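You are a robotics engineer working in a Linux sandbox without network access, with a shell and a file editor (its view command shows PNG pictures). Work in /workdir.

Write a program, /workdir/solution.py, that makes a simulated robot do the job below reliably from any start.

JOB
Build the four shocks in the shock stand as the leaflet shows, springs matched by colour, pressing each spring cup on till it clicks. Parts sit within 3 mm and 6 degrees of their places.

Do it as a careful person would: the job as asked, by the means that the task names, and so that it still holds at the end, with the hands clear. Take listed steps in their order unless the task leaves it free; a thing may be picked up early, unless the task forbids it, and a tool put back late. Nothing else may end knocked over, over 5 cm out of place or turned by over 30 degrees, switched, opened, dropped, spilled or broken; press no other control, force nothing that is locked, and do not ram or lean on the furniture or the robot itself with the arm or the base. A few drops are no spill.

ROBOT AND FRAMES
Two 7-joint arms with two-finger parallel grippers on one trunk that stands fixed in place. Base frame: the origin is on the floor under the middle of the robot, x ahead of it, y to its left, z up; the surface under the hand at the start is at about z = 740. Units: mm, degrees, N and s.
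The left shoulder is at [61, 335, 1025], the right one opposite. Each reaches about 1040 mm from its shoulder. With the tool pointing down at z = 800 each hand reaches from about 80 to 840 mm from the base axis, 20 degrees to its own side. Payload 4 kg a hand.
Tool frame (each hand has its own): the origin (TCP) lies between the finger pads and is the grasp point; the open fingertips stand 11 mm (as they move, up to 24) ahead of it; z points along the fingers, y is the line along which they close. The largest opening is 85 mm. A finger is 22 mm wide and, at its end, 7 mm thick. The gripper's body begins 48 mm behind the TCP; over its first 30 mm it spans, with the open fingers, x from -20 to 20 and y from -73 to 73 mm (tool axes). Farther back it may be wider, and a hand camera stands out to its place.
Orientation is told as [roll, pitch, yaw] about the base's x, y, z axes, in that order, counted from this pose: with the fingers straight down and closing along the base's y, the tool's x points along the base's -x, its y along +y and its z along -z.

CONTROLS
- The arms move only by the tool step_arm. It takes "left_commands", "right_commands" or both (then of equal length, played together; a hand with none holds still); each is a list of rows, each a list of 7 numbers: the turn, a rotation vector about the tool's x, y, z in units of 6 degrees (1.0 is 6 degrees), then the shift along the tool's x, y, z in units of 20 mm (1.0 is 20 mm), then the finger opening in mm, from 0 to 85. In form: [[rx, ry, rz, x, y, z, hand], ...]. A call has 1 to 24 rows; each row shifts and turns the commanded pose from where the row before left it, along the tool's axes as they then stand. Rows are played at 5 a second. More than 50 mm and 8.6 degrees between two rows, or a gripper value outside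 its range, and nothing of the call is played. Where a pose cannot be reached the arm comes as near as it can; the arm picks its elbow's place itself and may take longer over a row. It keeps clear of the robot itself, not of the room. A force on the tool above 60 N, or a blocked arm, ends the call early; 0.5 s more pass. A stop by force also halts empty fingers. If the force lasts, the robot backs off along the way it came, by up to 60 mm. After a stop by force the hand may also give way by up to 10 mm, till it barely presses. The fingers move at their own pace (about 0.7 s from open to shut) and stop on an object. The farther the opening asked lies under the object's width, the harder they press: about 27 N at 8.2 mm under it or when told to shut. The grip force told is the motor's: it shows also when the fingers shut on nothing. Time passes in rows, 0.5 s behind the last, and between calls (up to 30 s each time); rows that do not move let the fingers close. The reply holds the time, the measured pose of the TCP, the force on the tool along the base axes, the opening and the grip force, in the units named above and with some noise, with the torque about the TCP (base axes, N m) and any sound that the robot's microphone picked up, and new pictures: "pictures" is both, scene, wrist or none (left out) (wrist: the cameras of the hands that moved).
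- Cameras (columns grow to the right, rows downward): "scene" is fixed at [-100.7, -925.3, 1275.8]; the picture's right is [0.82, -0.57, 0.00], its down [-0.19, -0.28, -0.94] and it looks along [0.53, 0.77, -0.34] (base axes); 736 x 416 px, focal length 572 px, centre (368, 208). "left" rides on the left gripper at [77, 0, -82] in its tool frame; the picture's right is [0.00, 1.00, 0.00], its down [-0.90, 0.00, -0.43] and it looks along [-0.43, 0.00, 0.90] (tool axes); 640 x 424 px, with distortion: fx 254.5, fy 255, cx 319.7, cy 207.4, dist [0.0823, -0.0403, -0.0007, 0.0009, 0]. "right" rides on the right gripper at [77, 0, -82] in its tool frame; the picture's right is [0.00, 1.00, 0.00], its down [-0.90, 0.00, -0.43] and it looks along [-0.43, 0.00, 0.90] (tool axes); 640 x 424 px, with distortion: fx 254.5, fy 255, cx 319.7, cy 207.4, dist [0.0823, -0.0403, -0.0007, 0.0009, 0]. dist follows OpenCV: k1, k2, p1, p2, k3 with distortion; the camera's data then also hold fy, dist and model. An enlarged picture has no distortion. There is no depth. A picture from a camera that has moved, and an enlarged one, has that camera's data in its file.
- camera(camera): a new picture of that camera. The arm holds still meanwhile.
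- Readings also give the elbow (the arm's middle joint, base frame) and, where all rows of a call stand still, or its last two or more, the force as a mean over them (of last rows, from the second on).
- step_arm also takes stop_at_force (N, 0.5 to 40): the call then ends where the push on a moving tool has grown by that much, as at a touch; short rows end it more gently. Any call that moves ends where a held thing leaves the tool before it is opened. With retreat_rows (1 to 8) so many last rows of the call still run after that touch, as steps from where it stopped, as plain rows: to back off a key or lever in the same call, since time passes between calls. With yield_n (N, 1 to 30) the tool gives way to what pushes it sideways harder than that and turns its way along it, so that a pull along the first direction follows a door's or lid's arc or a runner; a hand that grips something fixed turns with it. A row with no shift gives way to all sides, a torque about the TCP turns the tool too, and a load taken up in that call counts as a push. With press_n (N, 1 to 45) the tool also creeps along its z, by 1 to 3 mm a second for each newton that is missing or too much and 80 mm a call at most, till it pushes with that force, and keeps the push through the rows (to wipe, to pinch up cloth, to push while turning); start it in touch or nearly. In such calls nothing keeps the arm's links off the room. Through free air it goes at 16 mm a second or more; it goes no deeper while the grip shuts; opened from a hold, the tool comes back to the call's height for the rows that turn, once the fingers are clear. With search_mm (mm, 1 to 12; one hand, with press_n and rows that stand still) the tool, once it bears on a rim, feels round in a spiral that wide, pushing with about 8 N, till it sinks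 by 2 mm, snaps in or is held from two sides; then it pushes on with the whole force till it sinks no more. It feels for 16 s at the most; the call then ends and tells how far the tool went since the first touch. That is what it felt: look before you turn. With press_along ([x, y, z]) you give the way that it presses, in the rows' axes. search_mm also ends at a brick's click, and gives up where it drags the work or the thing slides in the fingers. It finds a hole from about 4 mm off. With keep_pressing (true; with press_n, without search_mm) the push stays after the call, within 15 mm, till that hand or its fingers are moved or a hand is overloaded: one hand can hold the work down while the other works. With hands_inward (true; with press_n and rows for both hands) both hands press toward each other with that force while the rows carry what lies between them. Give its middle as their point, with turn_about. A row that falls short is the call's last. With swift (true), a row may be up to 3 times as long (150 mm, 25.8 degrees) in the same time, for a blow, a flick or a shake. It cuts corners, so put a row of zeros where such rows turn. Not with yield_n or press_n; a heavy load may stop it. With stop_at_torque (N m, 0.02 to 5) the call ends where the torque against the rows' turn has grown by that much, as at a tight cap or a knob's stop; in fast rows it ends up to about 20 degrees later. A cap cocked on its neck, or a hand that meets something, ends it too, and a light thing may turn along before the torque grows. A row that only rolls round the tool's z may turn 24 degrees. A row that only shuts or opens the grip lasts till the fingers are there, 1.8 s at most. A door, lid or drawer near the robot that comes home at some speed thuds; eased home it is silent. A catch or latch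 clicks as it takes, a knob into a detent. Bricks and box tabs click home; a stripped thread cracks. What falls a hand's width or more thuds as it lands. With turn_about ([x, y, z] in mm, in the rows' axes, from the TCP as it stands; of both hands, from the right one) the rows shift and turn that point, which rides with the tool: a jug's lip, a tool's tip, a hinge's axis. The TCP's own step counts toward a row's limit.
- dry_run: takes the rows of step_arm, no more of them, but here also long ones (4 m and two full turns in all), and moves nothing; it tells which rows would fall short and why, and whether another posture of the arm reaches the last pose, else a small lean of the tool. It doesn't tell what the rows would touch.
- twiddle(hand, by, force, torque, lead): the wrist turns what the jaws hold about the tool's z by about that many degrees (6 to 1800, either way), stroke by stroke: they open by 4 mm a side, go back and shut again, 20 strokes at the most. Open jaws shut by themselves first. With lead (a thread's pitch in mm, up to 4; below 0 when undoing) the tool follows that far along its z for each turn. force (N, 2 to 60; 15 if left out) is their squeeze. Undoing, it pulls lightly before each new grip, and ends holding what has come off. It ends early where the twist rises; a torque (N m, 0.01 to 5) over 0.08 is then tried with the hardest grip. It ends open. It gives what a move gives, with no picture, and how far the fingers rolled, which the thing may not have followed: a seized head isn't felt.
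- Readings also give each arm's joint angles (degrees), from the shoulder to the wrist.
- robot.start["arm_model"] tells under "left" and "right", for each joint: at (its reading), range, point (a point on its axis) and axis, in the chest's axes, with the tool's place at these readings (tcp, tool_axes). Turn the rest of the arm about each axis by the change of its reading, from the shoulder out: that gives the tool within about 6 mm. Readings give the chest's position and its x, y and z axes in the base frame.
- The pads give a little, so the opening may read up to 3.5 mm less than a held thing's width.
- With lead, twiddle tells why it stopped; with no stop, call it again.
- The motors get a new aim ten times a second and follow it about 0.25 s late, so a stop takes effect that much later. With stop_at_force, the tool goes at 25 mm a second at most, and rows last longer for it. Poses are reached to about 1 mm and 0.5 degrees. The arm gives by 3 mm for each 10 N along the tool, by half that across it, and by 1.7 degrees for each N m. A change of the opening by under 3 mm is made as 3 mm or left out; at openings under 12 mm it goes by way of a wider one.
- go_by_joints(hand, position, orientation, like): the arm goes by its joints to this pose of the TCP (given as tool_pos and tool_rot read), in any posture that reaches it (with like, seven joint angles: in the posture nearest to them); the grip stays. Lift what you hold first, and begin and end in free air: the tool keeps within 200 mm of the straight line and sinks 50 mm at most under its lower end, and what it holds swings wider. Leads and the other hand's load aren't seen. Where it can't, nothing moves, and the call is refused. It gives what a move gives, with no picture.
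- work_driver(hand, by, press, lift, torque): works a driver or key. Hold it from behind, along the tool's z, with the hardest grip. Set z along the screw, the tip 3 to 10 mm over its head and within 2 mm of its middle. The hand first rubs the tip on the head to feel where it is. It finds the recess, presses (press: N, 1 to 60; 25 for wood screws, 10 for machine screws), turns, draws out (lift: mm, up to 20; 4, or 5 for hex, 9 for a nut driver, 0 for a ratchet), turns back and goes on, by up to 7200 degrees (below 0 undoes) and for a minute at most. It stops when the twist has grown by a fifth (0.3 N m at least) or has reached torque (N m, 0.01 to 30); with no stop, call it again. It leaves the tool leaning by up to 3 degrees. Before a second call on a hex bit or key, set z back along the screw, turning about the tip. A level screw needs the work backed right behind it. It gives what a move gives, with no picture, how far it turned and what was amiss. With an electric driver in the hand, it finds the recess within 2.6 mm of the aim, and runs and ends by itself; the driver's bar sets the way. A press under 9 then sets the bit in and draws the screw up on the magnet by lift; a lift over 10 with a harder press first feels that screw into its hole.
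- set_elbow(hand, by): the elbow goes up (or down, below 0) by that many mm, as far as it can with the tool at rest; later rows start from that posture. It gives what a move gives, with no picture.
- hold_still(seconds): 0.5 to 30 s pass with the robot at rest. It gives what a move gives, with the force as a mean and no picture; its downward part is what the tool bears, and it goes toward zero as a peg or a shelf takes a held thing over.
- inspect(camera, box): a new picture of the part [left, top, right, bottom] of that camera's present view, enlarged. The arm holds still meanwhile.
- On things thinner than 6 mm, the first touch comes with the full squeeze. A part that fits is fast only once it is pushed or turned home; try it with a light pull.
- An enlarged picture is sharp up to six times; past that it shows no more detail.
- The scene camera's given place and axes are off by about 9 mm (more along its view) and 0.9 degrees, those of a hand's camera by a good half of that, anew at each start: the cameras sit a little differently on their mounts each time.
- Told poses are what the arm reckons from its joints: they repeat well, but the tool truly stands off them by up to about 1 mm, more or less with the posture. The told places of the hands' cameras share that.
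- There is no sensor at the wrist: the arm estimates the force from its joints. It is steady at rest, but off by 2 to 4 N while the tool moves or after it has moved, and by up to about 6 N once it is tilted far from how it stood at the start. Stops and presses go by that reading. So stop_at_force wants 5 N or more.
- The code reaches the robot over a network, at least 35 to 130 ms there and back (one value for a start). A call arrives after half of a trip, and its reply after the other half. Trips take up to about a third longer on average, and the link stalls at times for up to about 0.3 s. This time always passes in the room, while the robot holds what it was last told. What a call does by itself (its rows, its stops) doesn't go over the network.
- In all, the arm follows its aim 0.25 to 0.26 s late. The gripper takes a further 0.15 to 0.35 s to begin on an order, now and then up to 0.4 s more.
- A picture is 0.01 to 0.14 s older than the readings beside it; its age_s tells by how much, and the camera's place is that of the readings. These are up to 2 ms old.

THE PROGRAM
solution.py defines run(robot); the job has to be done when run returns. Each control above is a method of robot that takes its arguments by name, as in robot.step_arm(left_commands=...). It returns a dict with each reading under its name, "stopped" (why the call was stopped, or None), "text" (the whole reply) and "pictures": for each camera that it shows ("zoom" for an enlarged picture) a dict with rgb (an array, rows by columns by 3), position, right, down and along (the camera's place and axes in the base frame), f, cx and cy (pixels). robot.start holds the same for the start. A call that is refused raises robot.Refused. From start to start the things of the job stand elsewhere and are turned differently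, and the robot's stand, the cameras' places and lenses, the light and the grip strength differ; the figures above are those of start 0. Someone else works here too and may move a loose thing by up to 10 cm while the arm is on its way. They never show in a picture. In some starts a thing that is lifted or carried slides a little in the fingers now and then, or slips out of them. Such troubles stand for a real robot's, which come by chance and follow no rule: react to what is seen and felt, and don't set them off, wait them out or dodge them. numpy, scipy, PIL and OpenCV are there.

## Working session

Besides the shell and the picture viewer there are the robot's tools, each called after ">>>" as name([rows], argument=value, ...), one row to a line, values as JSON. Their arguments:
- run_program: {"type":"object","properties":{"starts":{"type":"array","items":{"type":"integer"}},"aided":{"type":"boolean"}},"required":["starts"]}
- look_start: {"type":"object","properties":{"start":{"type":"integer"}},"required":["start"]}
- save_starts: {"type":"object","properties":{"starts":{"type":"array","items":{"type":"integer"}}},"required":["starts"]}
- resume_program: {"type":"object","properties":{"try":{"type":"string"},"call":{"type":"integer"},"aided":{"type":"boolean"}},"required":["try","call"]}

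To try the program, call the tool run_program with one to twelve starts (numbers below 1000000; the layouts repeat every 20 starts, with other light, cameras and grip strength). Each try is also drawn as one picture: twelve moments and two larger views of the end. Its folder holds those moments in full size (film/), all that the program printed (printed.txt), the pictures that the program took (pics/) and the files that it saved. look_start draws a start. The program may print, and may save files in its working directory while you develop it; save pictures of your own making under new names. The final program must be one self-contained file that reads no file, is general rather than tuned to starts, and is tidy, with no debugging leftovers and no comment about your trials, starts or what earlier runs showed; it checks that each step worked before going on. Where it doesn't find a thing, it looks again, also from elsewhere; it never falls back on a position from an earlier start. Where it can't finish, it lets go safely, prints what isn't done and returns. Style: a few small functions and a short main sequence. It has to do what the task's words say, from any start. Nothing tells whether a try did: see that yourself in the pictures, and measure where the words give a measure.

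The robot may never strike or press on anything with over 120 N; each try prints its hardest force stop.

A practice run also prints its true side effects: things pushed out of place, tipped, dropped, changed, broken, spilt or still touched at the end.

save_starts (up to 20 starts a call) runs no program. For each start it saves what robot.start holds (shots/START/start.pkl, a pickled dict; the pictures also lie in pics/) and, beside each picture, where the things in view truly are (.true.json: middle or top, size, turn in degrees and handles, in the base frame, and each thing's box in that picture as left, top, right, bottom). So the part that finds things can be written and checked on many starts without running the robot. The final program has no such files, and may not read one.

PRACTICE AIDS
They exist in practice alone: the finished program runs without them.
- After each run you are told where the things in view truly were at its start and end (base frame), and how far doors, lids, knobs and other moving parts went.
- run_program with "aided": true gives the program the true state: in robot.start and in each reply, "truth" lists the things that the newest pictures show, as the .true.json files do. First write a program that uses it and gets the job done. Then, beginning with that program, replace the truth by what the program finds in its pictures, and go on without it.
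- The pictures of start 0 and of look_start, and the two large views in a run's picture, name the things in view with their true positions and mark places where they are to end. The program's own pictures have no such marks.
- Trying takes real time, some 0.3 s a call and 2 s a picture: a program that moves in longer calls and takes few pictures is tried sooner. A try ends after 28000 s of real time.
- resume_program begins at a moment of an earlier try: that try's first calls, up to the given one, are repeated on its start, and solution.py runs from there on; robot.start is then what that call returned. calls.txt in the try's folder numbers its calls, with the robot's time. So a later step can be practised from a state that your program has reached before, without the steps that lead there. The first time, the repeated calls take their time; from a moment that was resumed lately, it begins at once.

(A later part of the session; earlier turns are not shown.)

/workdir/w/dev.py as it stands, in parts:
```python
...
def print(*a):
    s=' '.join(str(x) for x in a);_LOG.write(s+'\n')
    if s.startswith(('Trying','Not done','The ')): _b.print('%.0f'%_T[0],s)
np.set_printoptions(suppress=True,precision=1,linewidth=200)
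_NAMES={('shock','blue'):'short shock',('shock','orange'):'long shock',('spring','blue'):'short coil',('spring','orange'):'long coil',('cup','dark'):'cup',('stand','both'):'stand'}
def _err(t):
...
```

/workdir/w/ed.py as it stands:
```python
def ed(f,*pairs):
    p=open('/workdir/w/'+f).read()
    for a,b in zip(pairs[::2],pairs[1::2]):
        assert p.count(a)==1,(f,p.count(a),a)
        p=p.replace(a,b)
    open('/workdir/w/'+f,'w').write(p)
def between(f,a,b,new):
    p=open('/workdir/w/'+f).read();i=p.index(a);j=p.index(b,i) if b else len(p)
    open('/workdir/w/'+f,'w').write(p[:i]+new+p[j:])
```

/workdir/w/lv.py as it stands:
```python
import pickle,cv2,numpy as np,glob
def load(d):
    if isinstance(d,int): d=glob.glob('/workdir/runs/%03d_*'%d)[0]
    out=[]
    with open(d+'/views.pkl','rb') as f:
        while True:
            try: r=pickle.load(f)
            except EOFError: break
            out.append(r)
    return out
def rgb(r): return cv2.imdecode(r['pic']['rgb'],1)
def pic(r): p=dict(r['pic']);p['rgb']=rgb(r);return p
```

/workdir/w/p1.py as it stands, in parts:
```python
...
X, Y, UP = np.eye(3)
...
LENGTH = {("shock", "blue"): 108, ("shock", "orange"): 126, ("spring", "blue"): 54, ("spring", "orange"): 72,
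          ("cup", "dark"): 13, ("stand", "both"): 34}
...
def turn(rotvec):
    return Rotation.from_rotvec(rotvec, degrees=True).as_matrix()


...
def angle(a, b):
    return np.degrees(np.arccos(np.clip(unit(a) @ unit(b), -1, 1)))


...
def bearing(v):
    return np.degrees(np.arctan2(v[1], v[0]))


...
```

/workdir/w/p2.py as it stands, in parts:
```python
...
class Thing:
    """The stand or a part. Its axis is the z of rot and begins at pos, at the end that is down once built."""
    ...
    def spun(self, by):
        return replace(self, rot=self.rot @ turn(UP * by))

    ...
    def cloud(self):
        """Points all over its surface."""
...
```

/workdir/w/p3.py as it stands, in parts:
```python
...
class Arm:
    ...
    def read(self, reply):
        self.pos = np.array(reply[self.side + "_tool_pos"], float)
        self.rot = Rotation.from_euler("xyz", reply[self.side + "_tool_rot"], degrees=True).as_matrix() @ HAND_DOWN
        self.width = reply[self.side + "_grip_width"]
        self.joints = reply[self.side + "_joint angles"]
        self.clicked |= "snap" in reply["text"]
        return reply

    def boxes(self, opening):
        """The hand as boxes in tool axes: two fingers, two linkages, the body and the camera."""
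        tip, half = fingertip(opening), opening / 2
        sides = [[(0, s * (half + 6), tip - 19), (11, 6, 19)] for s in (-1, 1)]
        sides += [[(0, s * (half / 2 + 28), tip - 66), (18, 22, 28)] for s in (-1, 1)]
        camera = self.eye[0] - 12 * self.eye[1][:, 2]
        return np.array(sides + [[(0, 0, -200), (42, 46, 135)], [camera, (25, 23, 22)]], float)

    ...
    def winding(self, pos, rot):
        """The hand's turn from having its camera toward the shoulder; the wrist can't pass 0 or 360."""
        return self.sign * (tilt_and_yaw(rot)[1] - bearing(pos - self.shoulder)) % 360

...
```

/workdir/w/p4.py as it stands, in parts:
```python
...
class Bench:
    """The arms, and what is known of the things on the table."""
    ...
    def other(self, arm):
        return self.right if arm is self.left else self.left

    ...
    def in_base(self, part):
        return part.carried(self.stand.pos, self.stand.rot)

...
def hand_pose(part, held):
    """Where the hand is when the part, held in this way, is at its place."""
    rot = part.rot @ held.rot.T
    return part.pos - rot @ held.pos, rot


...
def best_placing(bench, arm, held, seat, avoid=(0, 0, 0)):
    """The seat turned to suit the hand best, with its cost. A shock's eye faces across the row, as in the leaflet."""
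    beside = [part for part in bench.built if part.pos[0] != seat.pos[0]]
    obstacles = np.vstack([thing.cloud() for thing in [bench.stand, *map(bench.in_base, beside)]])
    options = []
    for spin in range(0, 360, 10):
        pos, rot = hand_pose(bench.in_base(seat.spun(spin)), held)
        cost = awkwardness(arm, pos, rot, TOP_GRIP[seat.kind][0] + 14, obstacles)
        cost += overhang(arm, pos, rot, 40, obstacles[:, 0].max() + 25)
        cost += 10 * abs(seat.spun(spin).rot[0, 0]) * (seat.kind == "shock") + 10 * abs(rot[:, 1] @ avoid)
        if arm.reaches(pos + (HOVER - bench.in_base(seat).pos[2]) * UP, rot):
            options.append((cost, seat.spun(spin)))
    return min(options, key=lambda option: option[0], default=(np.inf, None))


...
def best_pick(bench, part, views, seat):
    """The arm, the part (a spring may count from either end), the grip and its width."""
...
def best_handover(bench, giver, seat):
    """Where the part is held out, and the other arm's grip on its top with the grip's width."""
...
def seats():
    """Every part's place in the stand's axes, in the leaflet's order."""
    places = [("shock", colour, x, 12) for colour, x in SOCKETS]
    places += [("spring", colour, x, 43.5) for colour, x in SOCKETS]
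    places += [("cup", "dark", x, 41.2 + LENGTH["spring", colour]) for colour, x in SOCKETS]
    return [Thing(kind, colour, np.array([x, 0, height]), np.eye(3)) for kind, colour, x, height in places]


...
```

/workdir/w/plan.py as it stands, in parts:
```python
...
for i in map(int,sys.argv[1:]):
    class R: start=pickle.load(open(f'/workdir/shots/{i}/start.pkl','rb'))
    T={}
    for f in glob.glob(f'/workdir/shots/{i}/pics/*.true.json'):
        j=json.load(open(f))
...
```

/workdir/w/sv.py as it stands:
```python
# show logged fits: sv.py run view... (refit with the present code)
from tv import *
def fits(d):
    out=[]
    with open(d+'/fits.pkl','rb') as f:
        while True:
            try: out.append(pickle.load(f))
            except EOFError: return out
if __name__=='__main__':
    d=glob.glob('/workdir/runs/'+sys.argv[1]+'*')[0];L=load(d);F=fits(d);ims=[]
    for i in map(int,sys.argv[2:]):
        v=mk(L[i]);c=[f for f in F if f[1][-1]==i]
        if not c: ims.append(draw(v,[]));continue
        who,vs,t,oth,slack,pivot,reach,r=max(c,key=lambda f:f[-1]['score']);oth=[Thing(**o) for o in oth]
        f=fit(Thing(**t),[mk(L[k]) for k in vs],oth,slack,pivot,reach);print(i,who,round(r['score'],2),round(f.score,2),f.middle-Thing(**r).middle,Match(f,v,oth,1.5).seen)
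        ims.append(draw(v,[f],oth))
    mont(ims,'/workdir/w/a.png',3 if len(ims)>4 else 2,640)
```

View /workdir/w/a.png

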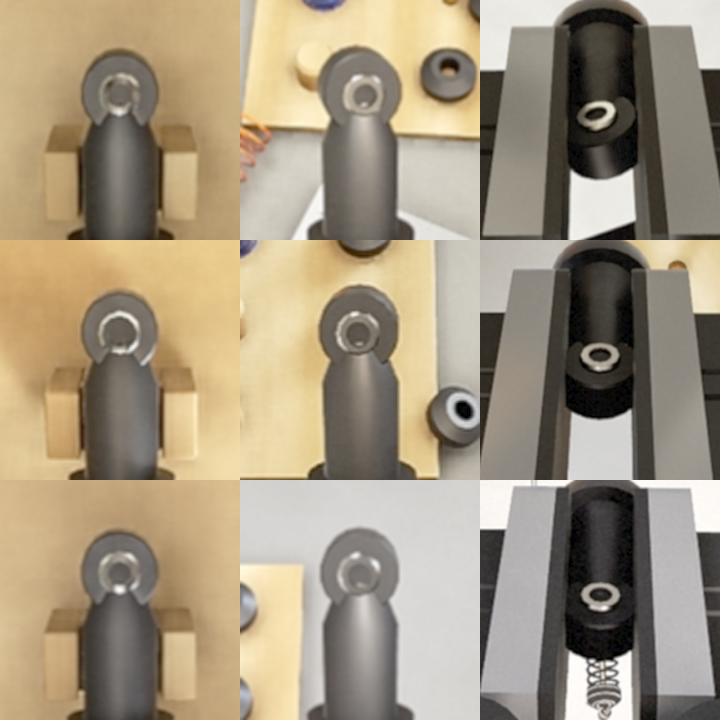

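```bash
cd /workdir/w; cat > plan2.py <<'E'
import sys,pickle,json,glob
W=sys.argv[1]
src=''.join(open('/workdir/w/'+f).read() for f in('p1.py','p2.py','p3.py','p4.py'))
import re
src,n=re.subn(r'cost \+= \d+ \* abs\(seat.spun','cost += %s * abs(seat.spun'%W,src);assert n==1
exec(compile(src,'sol','exec'))
clutter=lambda *a:0
def room(arm,pos,rot,op,pts):
    b=arm.boxes(op);o=abs(((pts-pos)@rot)[:,None]-b[:,0])-b[:,1];return (np.linalg.norm(o.clip(0),axis=2)+o.max(2).clip(None,0)).min()
for i in range(20):
    class R: start=pickle.load(open(f'/workdir/shots/{i}/start.pkl','rb'))
    T={}
    for f in glob.glob(f'/workdir/shots/{i}/pics/*.true.json'):
        for t in json.load(open(f))['things']: T[t['name'],tuple(t['centre'])]=t
    B=Bench(R);lf=np.array([[9999.,0,0]])
    for t in T.values():
        c=np.array(t['centre'],float)
        if 'stand' in t['name']: B.stand=Thing('stand','both',c-17*UP,turn(UP*t['yaw']))
        if 'leaflet' in t['name']: lf=np.array([(u,-96+.505*z,z-133) for u in range(-210,211,10) for z in range(0,266,10)])@turn(UP*(t['yaw'])).T+c
        for n,col in(('short shock','blue'),('long shock','orange')):
            if n in t['name']:
                rot=turn(UP*(t['yaw']-90))@turn(Y*t['tilt']);B.loose.append(Thing('shock',col,c-rot[:,2]*LENGTH['shock',col]/2,rot,1))
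    out=[];flag=0
    for seat in seats()[:4]:
        p=[p for p in B.loose if p.sort==seat.sort][0];arm,end,held,w=best_pick(B,p,[],seat);B.loose.remove(p)
        arm.held=held;arm.width=w
        part,h2,w2=best_handover(B,arm,seat);tk=B.other(arm);arm.held=None
        c,st=best_placing(B,tk,h2,seat);pos,rot=hand_pose(B.in_base(st),h2);e=(bearing(st.rot[:,0]))%180-90
        obs=np.vstack([B.stand.cloud()]+[B.in_base(t).cloud() for t in B.built])
        out.append('e%d t%d w%d c%d lf%d'%(round(e),angle(rot[:,2],-UP),tk.winding(pos,rot),room(tk,pos,rot,23,obs),room(tk,pos,rot,40,lf)));B.built.append(seat)
        flag|=abs(e)>1 or angle(rot[:,2],-UP)>1
    if flag: print(i,' | '.join(out))
E
for w in 10 40; do echo "weight $w"; python3 plan2.py $w; done
```

```text
weight 10
6 e0 t0 w203 c67 lf108 | e0 t7 w206 c15 lf130 | e0 t15 w30 c18 lf169 | e0 t15 w33 c16 lf172
15 e0 t15 w221 c67 lf152 | e0 t7 w38 c16 lf155 | e0 t7 w35 c17 lf160 | e0 t0 w211 c16 lf112
16 e0 t0 w156 c67 lf209 | e0 t0 w152 c16 lf171 | e0 t0 w148 c17 lf142 | e0 t7 w145 c15 lf107
weight 40
6 e0 t0 w203 c67 lf108 | e0 t7 w206 c15 lf130 | e0 t15 w30 c18 lf169 | e0 t15 w33 c16 lf172
15 e0 t15 w221 c67 lf152 | e0 t7 w38 c16 lf155 | e0 t7 w35 c17 lf160 | e0 t0 w211 c16 lf112
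16 e0 t0 w156 c67 lf209 | e0 t0 w152 c16 lf171 | e0 t0 w148 c17 lf142 | e0 t7 w145 c15 lf107
```

```bash
cd /workdir/w; for r in 027_start226 029_start246 027_start235 029_start236 029_start245 027_start229; do echo -n "$r: "; python3 - $r <<'E'
import sys;a=sys.argv[1]
from tv import *
from sv import fits
d='/workdir/runs/'+a;L=load(d);F=fits(d)
st=Thing(**[f for f in F if f[0]=='renew_stand'][0][-1]);o=[]
for r in L:
    if r['tag']=='measure_held' and r['held']['kind']=='shock' and r['held']['rot'][2,2]<-.5:
        R=st.rot.T@r['rot']@r['held']['rot'];o.append('%.0f'%(bearing(R[:,0])%180-90))
print(o)
E
done
```

```text
027_start226: ['-10', '-0', '-0', '-0']
029_start246: ['-10', '-1', '-0', '0']
027_start235: ['-0', '0', '-1', '-0']
029_start236: ['0', '0', '-0', '0']
029_start245: ['-0', '0', '-0', '-0']
027_start229: ['0', '0', '0', '0']
```

```bash
cd /workdir/w; python3 - <<'E'
from ed import *
ed('p4.py','cost += 10 * abs(seat.spun(spin).rot[0, 0])','cost += 40 * abs(seat.spun(spin).rot[0, 0])')
E
cd ..; cat w/p1.py w/p2.py w/p3.py w/p4.py > solution.py; python3 -c "import solution; print(solution.run)"; wc -l solution.py; awk 'length>120' solution.py | wc -l; grep -n "open(\|pickle\|truth\|imwrite\|print(" solution.py; grep -n -i "trial\|earlier\|debug\|start [0-9]" solution.py; python3 -m pyflakes solution.py 2>&1 | head -3; rm -rf __pycache__
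```

```text
<function run at 0x7f46958bff60>
1154 solution.py
0
567:            print(f"The {self.side} arm keeps its posture: {refusal}")
1126:            print(f"Trying again: {trouble}.")
1137:        print(f"The {arm.side} arm is not cleared away: {trouble}.")
1152:        print(f"Not done, as {failure}. Still to be put in: {missing}.")
python3.13: No module named pyflakes
```

>>> run_program(starts=[262,263,264,265,266,267,268,269,270,271,272,273])

```text
start 262: the program ran to its end; ended at 1001 s after 512 calls; force stops 0; side effects: none; picture: runs/030_start262/film.png
truly, at the start (base frame, mm): shock stand middle [493.0, 53.0, 757.0], turned -101.0 degrees; short shock absorber middle [522.0, 406.0, 764.0], turned 80.0 degrees; long shock absorber middle [523.0, 359.0, 764.0], turned 80.0 degrees; long shock absorber middle [515.0, 313.0, 764.0], turned 80.0 degrees; short shock absorber middle [498.0, 270.0, 764.0], turned 80.0 degrees; long coil spring middle [571.0, -103.0, 782.0], turned 70.0 degrees; short coil spring middle [550.0, -147.0, 773.0], turned -90.0 degrees; short coil spring middle [550.0, -193.0, 773.0], turned -90.0 degrees; long coil spring middle [550.0, -239.0, 782.0], turned -90.0 degrees; spring cup middle [490.0, -101.0, 752.0], turned -90.0 degrees; spring cup middle [490.0, -147.0, 752.0], turned -90.0 degrees; spring cup middle [490.0, -193.0, 752.0], turned -90.0 degrees; spring cup middle [490.0, -239.0, 752.0], turned -90.0 degrees; notched board middle [520.0, 336.0, 752.0], turned -100.0 degrees; peg board middle [520.0, -170.0, 751.0], turned -90.0 degrees; leaflet middle [778.0, 112.0, 873.0], turned -82.0 degrees
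truly, at the end (base frame, mm): shock stand middle [493.0, 53.0, 757.0], turned -101.0 degrees; short shock absorber middle [506.0, 118.0, 806.0], turned -110.0 degrees; long shock absorber middle [480.0, -11.0, 815.0], turned -95.0 degrees; long shock absorber middle [489.0, 31.0, 815.0], turned -100.0 degrees; short shock absorber middle [498.0, 74.0, 806.0], turned -102.0 degrees; long coil spring middle [480.0, -10.0, 820.0], turned 84.0 degrees; short coil spring middle [499.0, 75.0, 811.0], turned -72.0 degrees; short coil spring middle [507.0, 118.0, 811.0], turned -84.0 degrees; long coil spring middle [489.0, 32.0, 820.0], turned -68.0 degrees; spring cup middle [489.0, 31.0, 860.0], turned -76.0 degrees; spring cup middle [480.0, -11.0, 860.0], turned -64.0 degrees; spring cup middle [506.0, 118.0, 842.0], turned -137.0 degrees; spring cup middle [498.0, 74.0, 842.0], turned -125.0 degrees; notched board middle [520.0, 336.0, 752.0], turned -100.0 degrees; peg board middle [520.0, -170.0, 751.0], turned -90.0 degrees; sensor plug middle [634.0, 585.0, 746.0], turned 90.0 degrees

start 263: the program ran to its end; ended at 950 s after 512 calls; force stops 0; side effects: none; picture: runs/030_start263/film.png
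truly, at the start (base frame, mm): shock stand middle [534.0, -8.0, 757.0], turned -58.0 degrees; short shock absorber middle [547.0, 322.0, 764.0], turned 87.0 degrees; long shock absorber middle [554.0, 276.0, 764.0], turned 87.0 degrees; long shock absorber middle [552.0, 230.0, 764.0], turned 87.0 degrees; short shock absorber middle [541.0, 184.0, 764.0], turned 87.0 degrees; long coil spring middle [565.0, -199.0, 782.0], turned -100.0 degrees; short coil spring middle [557.0, -244.0, 773.0], turned -100.0 degrees; short coil spring middle [549.0, -290.0, 773.0], turned -100.0 degrees; long coil spring middle [614.0, -346.0, 752.0], turned 83.0 degrees; spring cup middle [479.0, -167.0, 752.0], turned 23.0 degrees; spring cup middle [498.0, -234.0, 752.0], turned -100.0 degrees; spring cup middle [490.0, -280.0, 752.0], turned -100.0 degrees; spring cup middle [482.0, -325.0, 752.0], turned -100.0 degrees; notched board middle [554.0, 253.0, 752.0], turned -93.0 degrees; leaflet middle [768.0, 29.0, 873.0], turned -90.0 degrees; peg board middle [524.0, -262.0, 751.0], turned -100.0 degrees
truly, at the end (base frame, mm): shock stand middle [534.0, -8.0, 757.0], turned -58.0 degrees; short shock absorber middle [499.0, 49.0, 806.0], turned -57.0 degrees; long shock absorber middle [545.0, -26.0, 815.0], turned -61.0 degrees; long shock absorber middle [569.0, -64.0, 815.0], turned -60.0 degrees; short shock absorber middle [523.0, 11.0, 806.0], turned -59.0 degrees; long coil spring middle [569.0, -63.0, 820.0], turned -49.0 degrees; short coil spring middle [523.0, 11.0, 811.0], turned -71.0 degrees; short coil spring middle [500.0, 49.0, 811.0], turned -53.0 degrees; long coil spring middle [545.0, -26.0, 820.0], turned 163.0 degrees; spring cup middle [499.0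, 49.0, 842.0], turned 97.0 degrees; spring cup middle [523.0, 11.0, 842.0], turned -52.0 degrees; spring cup middle [569.0, -64.0, 860.0], turned -4.0 degrees; spring cup middle [545.0, -26.0, 860.0], turned -80.0 degrees; peg board middle [523.0, -260.0, 751.0], turned -100.0 degrees; notched board middle [554.0, 253.0, 752.0], turned -93.0 degrees; sensor plug middle [634.0, 485.0, 746.0], turned 90.0 degrees

start 264: the program ran to its end; ended at 953 s after 533 calls; force stops 0; side effects: none; picture: runs/030_start264/film.png
truly, at the start (base frame, mm): shock stand middle [457.0, 59.0, 757.0], turned 133.0 degrees; short shock absorber middle [453.0, 359.0, 764.0], turned 92.0 degrees; long shock absorber middle [464.0, 314.0, 764.0], turned 92.0 degrees; long shock absorber middle [466.0, 268.0, 764.0], turned 92.0 degrees; short shock absorber middle [458.0, 222.0, 764.0], turned 92.0 degrees; long coil spring middle [506.0, -153.0, 782.0], turned -96.0 degrees; short coil spring middle [501.0, -199.0, 773.0], turned -96.0 degrees; short coil spring middle [527.0, -252.0, 773.0], turned -96.0 degrees; long coil spring middle [514.0, -294.0, 782.0], turned -25.0 degrees; spring cup middle [410.0, -132.0, 750.0], turned -145.0 degrees; spring cup middle [462.0, -167.0, 752.0], turned 121.0 degrees; spring cup middle [412.0, -232.0, 752.0], turned 143.0 degrees; spring cup middle [432.0, -284.0, 752.0], turned -96.0 degrees; peg board middle [469.0, -218.0, 751.0], turned -96.0 degrees; notched board middle [466.0, 291.0, 752.0], turned -88.0 degrees; leaflet middle [698.0, 73.0, 873.0], turned -92.0 degrees
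truly, at the end (base frame, mm): shock stand middle [457.0, 59.0, 757.0], turned 133.0 degrees; short shock absorber middle [472.0, 43.0, 806.0], turned -46.0 degrees; long shock absorber middle [412.0, 107.0, 815.0], turned -44.0 degrees; long shock absorber middle [441.0, 75.0, 815.0], turned -41.0 degrees; short shock absorber middle [502.0, 11.0, 806.0], turned -47.0 degrees; long coil spring middle [441.0, 76.0, 820.0], turned -40.0 degrees; short coil spring middle [472.0, 43.0, 811.0], turned -61.0 degrees; short coil spring middle [503.0, 11.0, 811.0], turned -61.0 degrees; long coil spring middle [411.0, 108.0, 820.0], turned 46.0 degrees; spring cup middle [412.0, 107.0, 860.0], turned 151.0 degrees; spring cup middle [472.0, 43.0, 842.0], turned 139.0 degrees; spring cup middle [441.0, 75.0, 860.0], turned -130.0 degrees; spring cup middle [502.0, 11.0, 842.0], turned -52.0 degrees; notched board middle [466.0, 291.0, 752.0], turned -88.0 degrees; sensor plug middle [584.0, 535.0, 746.0], turned 90.0 degrees; peg board middle [469.0, -219.0, 751.0], turned -96.0 degrees

start 265: the program ran to its end; ended at 931 s after 501 calls; force stops 0; side effects: none; picture: runs/030_start265/film.png
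truly, at the start (base frame, mm): shock stand middle [552.0, -85.0, 757.0], turned 22.0 degrees; short shock absorber middle [526.0, 318.0, 764.0], turned 97.0 degrees; long shock absorber middle [540.0, 273.0, 764.0], turned 97.0 degrees; long shock absorber middle [546.0, 228.0, 764.0], turned 97.0 degrees; short shock absorber middle [543.0, 181.0, 764.0], turned 97.0 degrees; long coil spring middle [550.0, -201.0, 782.0], turned -90.0 degrees; short coil spring middle [550.0, -247.0, 773.0], turned -90.0 degrees; short coil spring middle [550.0, -293.0, 773.0], turned -90.0 degrees; long coil spring middle [550.0, -339.0, 782.0], turned -90.0 degrees; spring cup middle [506.0, -184.0, 752.0], turned -99.0 degrees; spring cup middle [490.0, -247.0, 752.0], turned -90.0 degrees; spring cup middle [490.0, -293.0, 752.0], turned -90.0 degrees; spring cup middle [490.0, -339.0, 752.0], turned -90.0 degrees; peg board middle [520.0, -270.0, 751.0], turned -90.0 degrees; notched board middle [544.0, 250.0, 752.0], turned -83.0 degrees; leaflet middle [783.0, -11.0, 873.0], turned -94.0 degrees
truly, at the end (base frame, mm): shock stand middle [552.0, -85.0, 757.0], turned 22.0 degrees; short shock absorber middle [532.0, -93.0, 806.0], turned 21.0 degrees; long shock absorber middle [613.0, -60.0, 815.0], turned 25.0 degrees; long shock absorber middle [572.0, -76.0, 815.0], turned 22.0 degrees; short shock absorber middle [491.0, -109.0, 806.0], turned 24.0 degrees; long coil spring middle [613.0, -60.0, 820.0], turned -81.0 degrees; short coil spring middle [492.0, -109.0, 811.0], turned -94.0 degrees; short coil spring middle [532.0, -94.0, 811.0], turned -104.0 degrees; long coil spring middle [573.0, -76.0, 820.0], turned -69.0 degrees; spring cup middle [491.0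, -109.0, 842.0], turned -15.0 degrees; spring cup middle [572.0, -76.0, 860.0], turned -87.0 degrees; spring cup middle [613.0, -60.0, 860.0], turned -31.0 degrees; spring cup middle [532.0, -93.0, 842.0], turned -112.0 degrees; peg board middle [523.0, -264.0, 751.0], turned -90.0 degrees; notched board middle [544.0, 250.0, 752.0], turned -83.0 degrees; sensor plug middle [635.0, 485.0, 746.0], turned 90.0 degrees

start 266: the program ran to its end; ended at 1173 s after 611 calls; force stops 0; side effects: none; picture: runs/030_start266/film.png
truly, at the start (base frame, mm): shock stand middle [553.0, 129.0, 757.0], turned 105.0 degrees; short shock absorber middle [483.0, 453.0, 764.0], turned 87.0 degrees; long shock absorber middle [490.0, 407.0, 764.0], turned 87.0 degrees; long shock absorber middle [487.0, 361.0, 764.0], turned 87.0 degrees; short shock absorber middle [475.0, 315.0, 764.0], turned 87.0 degrees; long coil spring middle [506.0, -48.0, 782.0], turned 10.0 degrees; short coil spring middle [550.0, -97.0, 773.0], turned -90.0 degrees; short coil spring middle [576.0, -143.0, 773.0], turned 38.0 degrees; long coil spring middle [619.0, -195.0, 752.0], turned 88.0 degrees; spring cup middle [457.0, -16.0, 749.0], turned -5.0 degrees; spring cup middle [490.0, -97.0, 752.0], turned -90.0 degrees; spring cup middle [490.0, -143.0, 752.0], turned -90.0 degrees; spring cup middle [490.0, -189.0, 752.0], turned -90.0 degrees; peg board middle [520.0, -120.0, 751.0], turned -90.0 degrees; notched board middle [489.0, 384.0, 752.0], turned -93.0 degrees; leaflet middle [783.0, 167.0, 873.0], turned -79.0 degrees
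truly, at the end (base frame, mm): shock stand middle [553.0, 129.0, 757.0], turned 105.0 degrees; short shock absorber middle [570.0, 66.0, 806.0], turned 95.0 degrees; long shock absorber middle [547.0, 150.0, 815.0], turned 105.0 degrees; long shock absorber middle [536.0, 193.0, 815.0], turned 105.0 degrees; short shock absorber middle [559.0, 108.0, 806.0], turned 97.0 degrees; long coil spring middle [536.0, 192.0, 820.0], turned 35.0 degrees; short coil spring middle [570.0, 66.0, 811.0], turned -99.0 degrees; short coil spring middle [559.0, 109.0, 811.0], turned 59.0 degrees; long coil spring middle [547.0, 149.0, 820.0], turned 108.0 degrees; spring cup middle [536.0, 193.0, 860.0], turned 15.0 degrees; spring cup middle [559.0, 108.0, 842.0], turned -64.0 degrees; spring cup middle [547.0, 150.0, 860.0], turned -156.0 degrees; spring cup middle [570.0, 66.0, 842.0], turned -80.0 degrees; notched board middle [489.0, 384.0, 752.0], turned -93.0 degrees; sensor plug middle [634.0, 635.0, 746.0], turned 90.0 degrees; peg board middle [520.0, -120.0, 751.0], turned -90.0 degrees
Trying again: the cup is not seen in the fingers.
Trying again: the cup is not seen in the fingers.
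Trying again: the cup is not seen in the fingers.
Trying again: the cup is not seen in the fingers.
Trying again: the cup is not seen in the fingers.
Trying again: the cup is not seen in the fingers.
Trying again: the cup is not seen in the fingers.
Trying again: the cup is not seen in the fingers.

start 267: the program ran to its end; ended at 976 s after 513 calls; force stops 0; side effects: none; picture: runs/030_start267/film.png
truly, at the start (base frame, mm): shock stand middle [458.0, -45.0, 757.0], turned 66.0 degrees; short shock absorber middle [388.0, 306.0, 764.0], turned 87.0 degrees; long shock absorber middle [394.0, 259.0, 764.0], turned 87.0 degrees; long shock absorber middle [392.0, 213.0, 764.0], turned 87.0 degrees; short shock absorber middle [380.0, 168.0, 764.0], turned 87.0 degrees; long coil spring middle [501.0, -139.0, 752.0], turned -26.0 degrees; short coil spring middle [454.0, -246.0, 773.0], turned -93.0 degrees; short coil spring middle [451.0, -292.0, 773.0], turned -93.0 degrees; long coil spring middle [449.0, -338.0, 782.0], turned -93.0 degrees; spring cup middle [397.0, -197.0, 752.0], turned -93.0 degrees; spring cup middle [373.0, -236.0, 752.0], turned -93.0 degrees; spring cup middle [391.0, -288.0, 752.0], turned -93.0 degrees; spring cup middle [389.0, -334.0, 752.0], turned -93.0 degrees; leaflet middle [682.0, 25.0, 873.0], turned -98.0 degrees; notched board middle [394.0, 236.0, 752.0], turned -93.0 degrees; peg board middle [423.0, -267.0, 751.0], turned -93.0 degrees
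truly, at the end (base frame, mm): shock stand middle [458.0, -45.0, 757.0], turned 66.0 degrees; short shock absorber middle [450.0, -65.0, 806.0], turned -115.0 degrees; long shock absorber middle [485.0, 15.0, 815.0], turned 66.0 degrees; long shock absorber middle [468.0, -24.0, 815.0], turned 66.0 degrees; short shock absorber middle [431.0, -105.0, 806.0], turned -116.0 degrees; long coil spring middle [485.0, 14.0, 820.0], turned -8.0 degrees; short coil spring middle [450.0, -65.0, 811.0], turned -67.0 degrees; short coil spring middle [432.0, -105.0, 811.0], turned -91.0 degrees; long coil spring middle [468.0, -24.0, 820.0], turned -56.0 degrees; spring cup middle [468.0, -24.0, 860.0], turned -144.0 degrees; spring cup middle [450.0, -65.0, 842.0], turned -45.0 degrees; spring cup middle [485.0, 15.0, 860.0], turned -24.0 degrees; spring cup middle [431.0, -105.0, 842.0], turned -98.0 degrees; sensor plug middle [534.0, 485.0, 746.0], turned 90.0 degrees; peg board middle [423.0, -267.0, 751.0], turned -93.0 degrees; sensor plug middle [534.0, 527.0, 746.0], turned 90.0 degrees

start 268: the program ran to its end; ended at 915 s after 513 calls; force stops 0; side effects: none; picture: runs/030_start268/film.png
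truly, at the start (base frame, mm): shock stand middle [456.0, -30.0, 757.0], turned 36.0 degrees; short shock absorber middle [441.0, 250.0, 764.0], turned 104.0 degrees; long shock absorber middle [461.0, 208.0, 764.0], turned 104.0 degrees; long shock absorber middle [472.0, 163.0, 764.0], turned 104.0 degrees; short shock absorber middle [474.0, 116.0, 764.0], turned 104.0 degrees; long coil spring middle [576.0, -241.0, 752.0], turned 87.0 degrees; short coil spring middle [500.0, -297.0, 773.0], turned -90.0 degrees; short coil spring middle [500.0, -343.0, 773.0], turned -90.0 degrees; long coil spring middle [500.0, -389.0, 782.0], turned -90.0 degrees; spring cup middle [410.0, -240.0, 752.0], turned 83.0 degrees; spring cup middle [440.0, -297.0, 752.0], turned -90.0 degrees; spring cup middle [412.0, -341.0, 752.0], turned -55.0 degrees; spring cup middle [440.0, -389.0, 752.0], turned -90.0 degrees; peg board middle [470.0, -320.0, 751.0], turned -90.0 degrees; notched board middle [467.0, 185.0, 752.0], turned -76.0 degrees; leaflet middle [717.0, -65.0, 873.0], turned -88.0 degrees
truly, at the end (base frame, mm): shock stand middle [456.0, -30.0, 757.0], turned 36.0 degrees; short shock absorber middle [438.0, -42.0, 806.0], turned 36.0 degrees; long shock absorber middle [510.0, 9.0, 815.0], turned 38.0 degrees; long shock absorber middle [474.0, -17.0, 815.0], turned 40.0 degrees; short shock absorber middle [403.0, -68.0, 806.0], turned 36.0 degrees; long coil spring middle [510.0, 9.0, 820.0], turned 53.0 degrees; short coil spring middle [438.0, -42.0, 811.0], turned -63.0 degrees; short coil spring middle [403.0, -68.0, 811.0], turned -98.0 degrees; long coil spring middle [475.0, -17.0, 820.0], turned -50.0 degrees; spring cup middle [510.0, 9.0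, 860.0], turned 111.0 degrees; spring cup middle [403.0, -68.0, 842.0], turned -37.0 degrees; spring cup middle [474.0, -17.0, 860.0], turned -36.0 degrees; spring cup middle [438.0, -42.0, 842.0], turned -73.0 degrees; peg board middle [470.0, -320.0, 751.0], turned -90.0 degrees; sensor plug middle [584.0, 435.0, 746.0], turned 90.0 degrees; sensor plug middle [584.0, 477.0, 746.0], turned 90.0 degrees

start 269: the program ran to its end; ended at 1071 s after 573 calls; force stops 0; side effects: none; picture: runs/030_start269/film.png
truly, at the start (base frame, mm): shock stand middle [430.0, 27.0, 757.0], turned 152.0 degrees; short shock absorber middle [480.0, 365.0, 764.0], turned 92.0 degrees; long shock absorber middle [490.0, 320.0, 764.0], turned 92.0 degrees; long shock absorber middle [491.0, 274.0, 764.0], turned 92.0 degrees; short shock absorber middle [484.0, 227.0, 764.0], turned 92.0 degrees; long coil spring middle [521.0, -84.0, 752.0], turned -179.0 degrees; short coil spring middle [512.0, -176.0, 773.0], turned -50.0 degrees; short coil spring middle [500.0, -243.0, 773.0], turned -90.0 degrees; long coil spring middle [500.0, -289.0, 782.0], turned -90.0 degrees; spring cup middle [400.0, -150.0, 750.0], turned 37.0 degrees; spring cup middle [440.0, -197.0, 752.0], turned -90.0 degrees; spring cup middle [440.0, -243.0, 752.0], turned -90.0 degrees; spring cup middle [440.0, -289.0, 752.0], turned -90.0 degrees; peg board middle [470.0, -220.0, 751.0], turned -90.0 degrees; leaflet middle [721.0, 111.0, 873.0], turned -96.0 degrees; notched board middle [492.0, 297.0, 752.0], turned -88.0 degrees
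truly, at the end (base frame, mm): shock stand middle [430.0, 27.0, 757.0], turned 152.0 degrees; short shock absorber middle [489.0, -5.0, 806.0], turned -28.0 degrees; long shock absorber middle [411.0, 37.0, 815.0], turned -26.0 degrees; long shock absorber middle [372.0, 59.0, 815.0], turned -26.0 degrees; short shock absorber middle [450.0, 17.0, 806.0], turned -28.0 degrees; long coil spring middle [412.0, 36.0, 820.0], turned 46.0 degrees; short coil spring middle [450.0, 17.0, 811.0], turned 19.0 degrees; short coil spring middle [489.0, -4.0, 811.0], turned -53.0 degrees; long coil spring middle [373.0, 59.0, 820.0], turned -12.0 degrees; spring cup middle [372.0, 59.0, 860.0], turned -26.0 degrees; spring cup middle [450.0, 17.0, 842.0], turned 10.0 degrees; spring cup middle [489.0, -5.0, 842.0], turned -19.0 degrees; spring cup middle [411.0, 37.0, 860.0], turned -39.0 degrees; notched board middle [492.0, 297.0, 752.0], turned -88.0 degrees; sensor plug middle [584.0, 535.0, 746.0], turned 90.0 degrees; peg board middle [470.0, -220.0, 751.0], turned -90.0 degrees

start 270: the program ran to its end; ended at 3343 s after 1053 calls; force stops 0; side effects: none; picture: runs/030_start270/film.png
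truly, at the start (base frame, mm): shock stand middle [528.0, -12.0, 757.0], turned 53.0 degrees; short shock absorber middle [491.0, 312.0, 764.0], turned 108.0 degrees; long shock absorber middle [514.0, 271.0, 764.0], turned 108.0 degrees; long shock absorber middle [528.0, 228.0, 764.0], turned 108.0 degrees; short shock absorber middle [534.0, 181.0, 764.0], turned 108.0 degrees; long coil spring middle [618.0, -204.0, 752.0], turned 91.0 degrees; short coil spring middle [550.0, -247.0, 773.0], turned -90.0 degrees; short coil spring middle [550.0, -293.0, 773.0], turned -90.0 degrees; long coil spring middle [540.0, -409.0, 752.0], turned -4.0 degrees; spring cup middle [449.0, -211.0, 749.0], turned -93.0 degrees; spring cup middle [490.0, -247.0, 752.0], turned -90.0 degrees; spring cup middle [490.0, -293.0, 752.0], turned -90.0 degrees; spring cup middle [490.0, -339.0, 752.0], turned -90.0 degrees; peg board middle [520.0, -270.0, 751.0], turned -90.0 degrees; notched board middle [522.0, 250.0, 752.0], turned -72.0 degrees; leaflet middle [756.0, -28.0, 873.0], turned -85.0 degrees
truly, at the end (base frame, mm): shock stand middle [528.0, -12.0, 757.0], turned 53.0 degrees; short shock absorber middle [489.0, -65.0, 806.0], turned 55.0 degrees; long shock absorber middle [541.0, 6.0, 815.0], turned 49.0 degrees; long shock absorber middle [562.0, 266.0, 756.0], turned -27.0 degrees; short shock absorber middle [515.0, -30.0, 806.0], turned 52.0 degrees; long coil spring middle [618.0, -204.0, 752.0], turned 91.0 degrees; short coil spring middle [550.0, -247.0, 773.0], turned -90.0 degrees; short coil spring middle [550.0, -293.0, 773.0], turned -90.0 degrees; long coil spring middle [540.0, -409.0, 752.0], turned -4.0 degrees; spring cup middle [449.0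, -211.0, 749.0], turned -93.0 degrees; spring cup middle [490.0, -247.0, 752.0], turned -90.0 degrees; spring cup middle [490.0, -293.0, 752.0], turned -90.0 degrees; spring cup middle [490.0, -339.0, 752.0], turned -90.0 degrees; peg board middle [520.0, -270.0, 751.0], turned -90.0 degrees; notched board middle [526.0, 247.0, 752.0], turned -72.0 degrees; sensor plug middle [634.0, 485.0, 746.0], turned 90.0 degrees
Trying again: the part left the fingers.
Trying again: the fingers met something beside the shock.
Trying again: the fingers met something beside the shock.
Trying again: the fingers met something beside the shock.
Trying again: the fingers met something beside the shock.
Trying again: the fingers met something beside the shock.
Trying again: the fingers met something beside the shock.
Trying again: the fingers met something beside the shock.
Trying again: the fingers met something beside the shock.
Trying again: the fingers did not close on the shock.
Trying again: the fingers did not close on the shock.
Trying again: the part left the fingers.
Not done, as a shock could not be put in. Still to be put in: orange shock, orange shock, blue spring, blue spring, orange spring, orange spring, dark cup, dark cup, dark cup, dark cup.

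start 271: the program ran to its end; ended at 973 s after 525 calls; force stops 0; side effects: none; picture: runs/030_start271/film.png
truly, at the start (base frame, mm): shock stand middle [381.0, -6.0, 757.0], turned 17.0 degrees; short shock absorber middle [403.0, 313.0, 764.0], turned 92.0 degrees; long shock absorber middle [414.0, 267.0, 764.0], turned 92.0 degrees; long shock absorber middle [416.0, 221.0, 764.0], turned 92.0 degrees; short shock absorber middle [409.0, 175.0, 764.0], turned 92.0 degrees; long coil spring middle [446.0, -137.0, 752.0], turned 175.0 degrees; short coil spring middle [456.0, -254.0, 773.0], turned -95.0 degrees; short coil spring middle [453.0, -300.0, 773.0], turned -95.0 degrees; long coil spring middle [524.0, -334.0, 752.0], turned -90.0 degrees; spring cup middle [400.0, -203.0, 752.0], turned -95.0 degrees; spring cup middle [397.0, -249.0, 752.0], turned -95.0 degrees; spring cup middle [393.0, -295.0, 752.0], turned -95.0 degrees; spring cup middle [389.0, -341.0, 752.0], turned -95.0 degrees; peg board middle [425.0, -275.0, 751.0], turned -95.0 degrees; leaflet middle [681.0, 8.0, 873.0], turned -108.0 degrees; notched board middle [416.0, 244.0, 752.0], turned -88.0 degrees
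truly, at the end (base frame, mm): shock stand middle [381.0, -6.0, 757.0], turned 17.0 degrees; short shock absorber middle [319.0, -26.0, 806.0], turned 17.0 degrees; long shock absorber middle [444.0, 13.0, 815.0], turned 21.0 degrees; long shock absorber middle [402.0, 0.0, 815.0], turned 20.0 degrees; short shock absorber middle [360.0, -13.0, 806.0], turned 29.0 degrees; long coil spring middle [445.0, 13.0, 820.0], turned -116.0 degrees; short coil spring middle [319.0, -26.0, 811.0], turned -82.0 degrees; short coil spring middle [361.0, -13.0, 811.0], turned -86.0 degrees; long coil spring middle [402.0, 0.0, 820.0], turned -67.0 degrees; spring cup middle [319.0, -26.0, 842.0], turned -114.0 degrees; spring cup middle [360.0, -13.0, 842.0], turned -94.0 degrees; spring cup middle [402.0, 0.0, 860.0], turned -93.0 degrees; spring cup middle [444.0, 13.0, 860.0], turned -101.0 degrees; peg board middle [425.0, -275.0, 751.0], turned -95.0 degrees; sensor plug middle [534.0, 485.0, 746.0], turned 90.0 degrees; sensor plug middle [534.0, 527.0, 746.0], turned 90.0 degrees

start 272: the program ran to its end; ended at 997 s after 531 calls; force stops 0; side effects: none; picture: runs/030_start272/film.png
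truly, at the start (base frame, mm): shock stand middle [445.0, 127.0, 757.0], turned 170.0 degrees; short shock absorber middle [465.0, 462.0, 764.0], turned 76.0 degrees; long shock absorber middle [463.0, 415.0, 764.0], turned 76.0 degrees; long shock absorber middle [452.0, 370.0, 764.0], turned 76.0 degrees; short shock absorber middle [433.0, 328.0, 764.0], turned 76.0 degrees; long coil spring middle [508.0, 20.0, 752.0], turned -1.0 degrees; short coil spring middle [506.0, -102.0, 773.0], turned -96.0 degrees; short coil spring middle [527.0, -145.0, 773.0], turned -76.0 degrees; long coil spring middle [571.0, -210.0, 752.0], turned 80.0 degrees; spring cup middle [422.0, -19.0, 750.0], turned -177.0 degrees; spring cup middle [446.0, -96.0, 752.0], turned -96.0 degrees; spring cup middle [442.0, -141.0, 752.0], turned -96.0 degrees; spring cup middle [437.0, -187.0, 752.0], turned -96.0 degrees; notched board middle [459.0, 393.0, 752.0], turned -104.0 degrees; leaflet middle [698.0, 184.0, 873.0], turned -98.0 degrees; peg board middle [474.0, -122.0, 751.0], turned -96.0 degrees
truly, at the end (base frame, mm): shock stand middle [445.0, 127.0, 757.0], turned 170.0 degrees; short shock absorber middle [467.0, 124.0, 806.0], turned -11.0 degrees; long shock absorber middle [423.0, 132.0, 815.0], turned -11.0 degrees; long shock absorber middle [381.0, 139.0, 815.0], turned -10.0 degrees; short shock absorber middle [510.0, 115.0, 806.0], turned -9.0 degrees; long coil spring middle [382.0, 139.0, 820.0], turned -5.0 degrees; short coil spring middle [466.0, 124.0, 811.0], turned -134.0 degrees; short coil spring middle [510.0, 114.0, 811.0], turned -120.0 degrees; long coil spring middle [423.0, 132.0, 820.0], turned -176.0 degrees; spring cup middle [381.0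, 139.0, 860.0], turned -165.0 degrees; spring cup middle [510.0, 115.0, 842.0], turned 177.0 degrees; spring cup middle [467.0, 124.0, 842.0], turned -124.0 degrees; spring cup middle [423.0, 132.0, 860.0], turned -32.0 degrees; notched board middle [459.0, 392.0, 752.0], turned -104.0 degrees; sensor plug middle [585.0, 635.0, 746.0], turned 90.0 degrees; peg board middle [474.0, -122.0, 751.0], turned -96.0 degrees

start 273: the program ran to its end; ended at 1028 s after 545 calls; force stops 0; side effects: none; picture: runs/030_start273/film.png
truly, at the start (base frame, mm): shock stand middle [426.0, -2.0, 757.0], turned 55.0 degrees; short shock absorber middle [490.0, 381.0, 764.0], turned 88.0 degrees; long shock absorber middle [497.0, 334.0, 764.0], turned 88.0 degrees; long shock absorber middle [495.0, 289.0, 764.0], turned 88.0 degrees; short shock absorber middle [484.0, 243.0, 764.0], turned 88.0 degrees; long coil spring middle [500.0, -151.0, 782.0], turned -90.0 degrees; short coil spring middle [500.0, -197.0, 773.0], turned -90.0 degrees; short coil spring middle [500.0, -243.0, 773.0], turned -90.0 degrees; long coil spring middle [574.0, -282.0, 752.0], turned -89.0 degrees; spring cup middle [398.0, -180.0, 748.0], turned -156.0 degrees; spring cup middle [440.0, -197.0, 752.0], turned -90.0 degrees; spring cup middle [456.0, -245.0, 752.0], turned 4.0 degrees; spring cup middle [440.0, -289.0, 752.0], turned -90.0 degrees; peg board middle [470.0, -220.0, 751.0], turned -90.0 degrees; leaflet middle [706.0, 43.0, 873.0], turned -91.0 degrees; notched board middle [497.0, 311.0, 752.0], turned -92.0 degrees
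truly, at the end (base frame, mm): shock stand middle [426.0, -2.0, 757.0], turned 55.0 degrees; short shock absorber middle [389.0, -56.0, 806.0], turned 55.0 degrees; long shock absorber middle [439.0, 16.0, 815.0], turned 69.0 degrees; long shock absorber middle [464.0, 53.0, 815.0], turned 59.0 degrees; short shock absorber middle [413.0, -19.0, 806.0], turned 56.0 degrees; long coil spring middle [464.0, 53.0, 820.0], turned -71.0 degrees; short coil spring middle [413.0, -19.0, 811.0], turned -87.0 degrees; short coil spring middle [390.0, -56.0, 811.0], turned -66.0 degrees; long coil spring middle [438.0, 16.0, 820.0], turned -19.0 degrees; spring cup middle [464.0, 53.0, 860.0], turned 114.0 degrees; spring cup middle [389.0, -56.0, 842.0], turned 12.0 degrees; spring cup middle [439.0, 16.0, 860.0], turned 98.0 degrees; spring cup middle [413.0, -19.0, 842.0], turned -129.0 degrees; notched board middle [497.0, 311.0, 752.0], turned -92.0 degrees; peg board middle [470.0, -226.0, 751.0], turned -90.0 degrees; sensor plug middle [584.0, 535.0, 746.0], turned 90.0 degrees
Trying again: the cup is no longer where it was.
```

```bash
cd /workdir; cp solution.py w/clean_030.py; ls runs/030_start270/pics | grep -c png; ls runs/030_start270/pics | grep png | sed -n '36,48p' | tr '\n' ' '; cat runs/030_start270/pics/$(ls runs/030_start270/pics | grep json | sed -n '40p') | head -c 600; echo; grep -v "step_arm$\|hold_still$\|inspect$" runs/030_start270/calls.txt | head
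```

```text
288
1041_zoom.png 1044_zoom.png 1049_zoom.png 104_zoom.png 1052_zoom.png 1055_zoom.png 1058_zoom.png 1062_zoom.png 106_zoom.png 1072_zoom.png 1075_zoom.png 1078_zoom.png 1081_zoom.png {"position": [520.2, 137.6, 1114.1], "right": [-1.0, -0.0018, -0.0007], "down": [-0.0019, 0.9018, 0.4321], "along": [-0.0002, 0.4321, -0.9018], "f": 406.6, "cx": 265.3, "cy": 318.5, "age_s": 0.025}
```

```bash
cd /workdir/runs/030_start270; ls pics | grep zoom.png | sed 's/_zoom.png//' | sort -n | tr '\n' ' ' | cut -c1-700; echo; python3 - <<'E'
import json,glob,re
F=sorted(glob.glob('pics/*_zoom.json'),key=lambda f:int(re.findall(r'\d+',f)[0]))
for f in F[34:62]:
    j=json.load(open(f));print(f[5:-10],[round(x) for x in j['position']],round(j['f']),end=' | ')
E
echo; wc -l calls.txt; sed -n '205,212p' calls.txt | tr '\n' ';'
```

```text
006 010 014 018 021 025 031 034 039 043 047 051 054 058 064 067 072 075 080 091 104 106 111 118 123 126 131 141 154 156 160 168 172 175 180 190 193 197 200 205 212 215 220 227 230 235 242 245 250 253 257 260 264 267 271 274 278 281 286 289 293 296 300 308 311 315 323 326 329 332 337 340 344 347 351 354 358 361 365 369 372 375 380 387 390 394 397 402 405 408 411 415 418 423 426 429 432 436 439 444 447 451 454 458 461 465 468 472 475 478 481 486 489 492 495 499 506 509 513 516 520 523 526 529 534 537 540 543 547 550 554 557 561 564 568 571 574 577 581 584 589 592 596 599 602 605 608 611 615 618 622 625 628 631 634 637 642 645 648 651 655 662 665 669 672 677 680 683 686 690 693 697 700 703 706 

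180 [586, 246, 908] 479 | 190 [442, 187, 998] 543 | 193 [552, 186, 998] 547 | 197 [554, 237, 998] 545 | 200 [447, 236, 997] 544 | 205 [598, 295, 916] 517 | 212 [556, 237, 997] 544 | 215 [446, 236, 997] 542 | 220 [574, 281, 926] 529 | 227 [461, 221, 997] 547 | 230 [572, 222, 997] 544 | 235 [652, 324, 853] 489 | 242 [597, 235, 997] 544 | 245 [487, 235, 997] 542 | 250 [409, 37, 1114] 404 | 253 [519, 40, 1113] 407 | 257 [506, -165, 997] 546 | 260 [615, -164, 997] 543 | 264 [410, 198, 1113] 401 | 267 [521, 197, 1113] 407 | 271 [490, 232, 998] 547 | 274 [600, 232, 998] 547 | 278 [409, -222, 1112] 402 | 281 [520, -220, 1112] 405 | 286 [363, 68, 1114] 408 | 289 [255, 67, 1112] 401 | 293 [453, 234, 998] 551 | 296 [563, 235, 997] 544 | 
1053 calls.txt
205 455.4 s step_arm;206 457.9 s step_arm;207 459.2 s step_arm;208 460.6 s step_arm;209 464.9 s step_arm;210 465.9 s hold_still;211 466.0 s inspect;212 467.2 s step_arm;
```

```bash
cd /workdir/runs/030_start270; python3 - <<'E'
import cv2,numpy as np
ims=[cv2.resize(cv2.imread('pics/%03d_zoom.png'%i),(480,318)) for i in (180,200,205,220,230,245)]
cv2.imwrite('/workdir/w/a.png',np.vstack([np.hstack(ims[:3]),np.hstack(ims[3:])]))
E
sed -n '174,196p' calls.txt | tr '\n' ';'
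```

```text
174 378.9 s step_arm;175 380.0 s hold_still;176 380.0 s inspect;177 381.7 s step_arm;178 383.6 s step_arm;179 385.0 s step_arm;180 386.3 s step_arm;181 390.0 s step_arm;182 391.1 s hold_still;183 391.1 s inspect;184 393.0 s step_arm;185 394.1 s hold_still;186 394.1 s inspect;187 410.6 s step_arm;188 414.9 s step_arm;189 416.0 s hold_still;190 416.0 s inspect;191 417.9 s step_arm;192 419.6 s step_arm;193 421.1 s step_arm;194 423.0 s step_arm;195 427.0 s step_arm;196 428.0 s hold_still;
```

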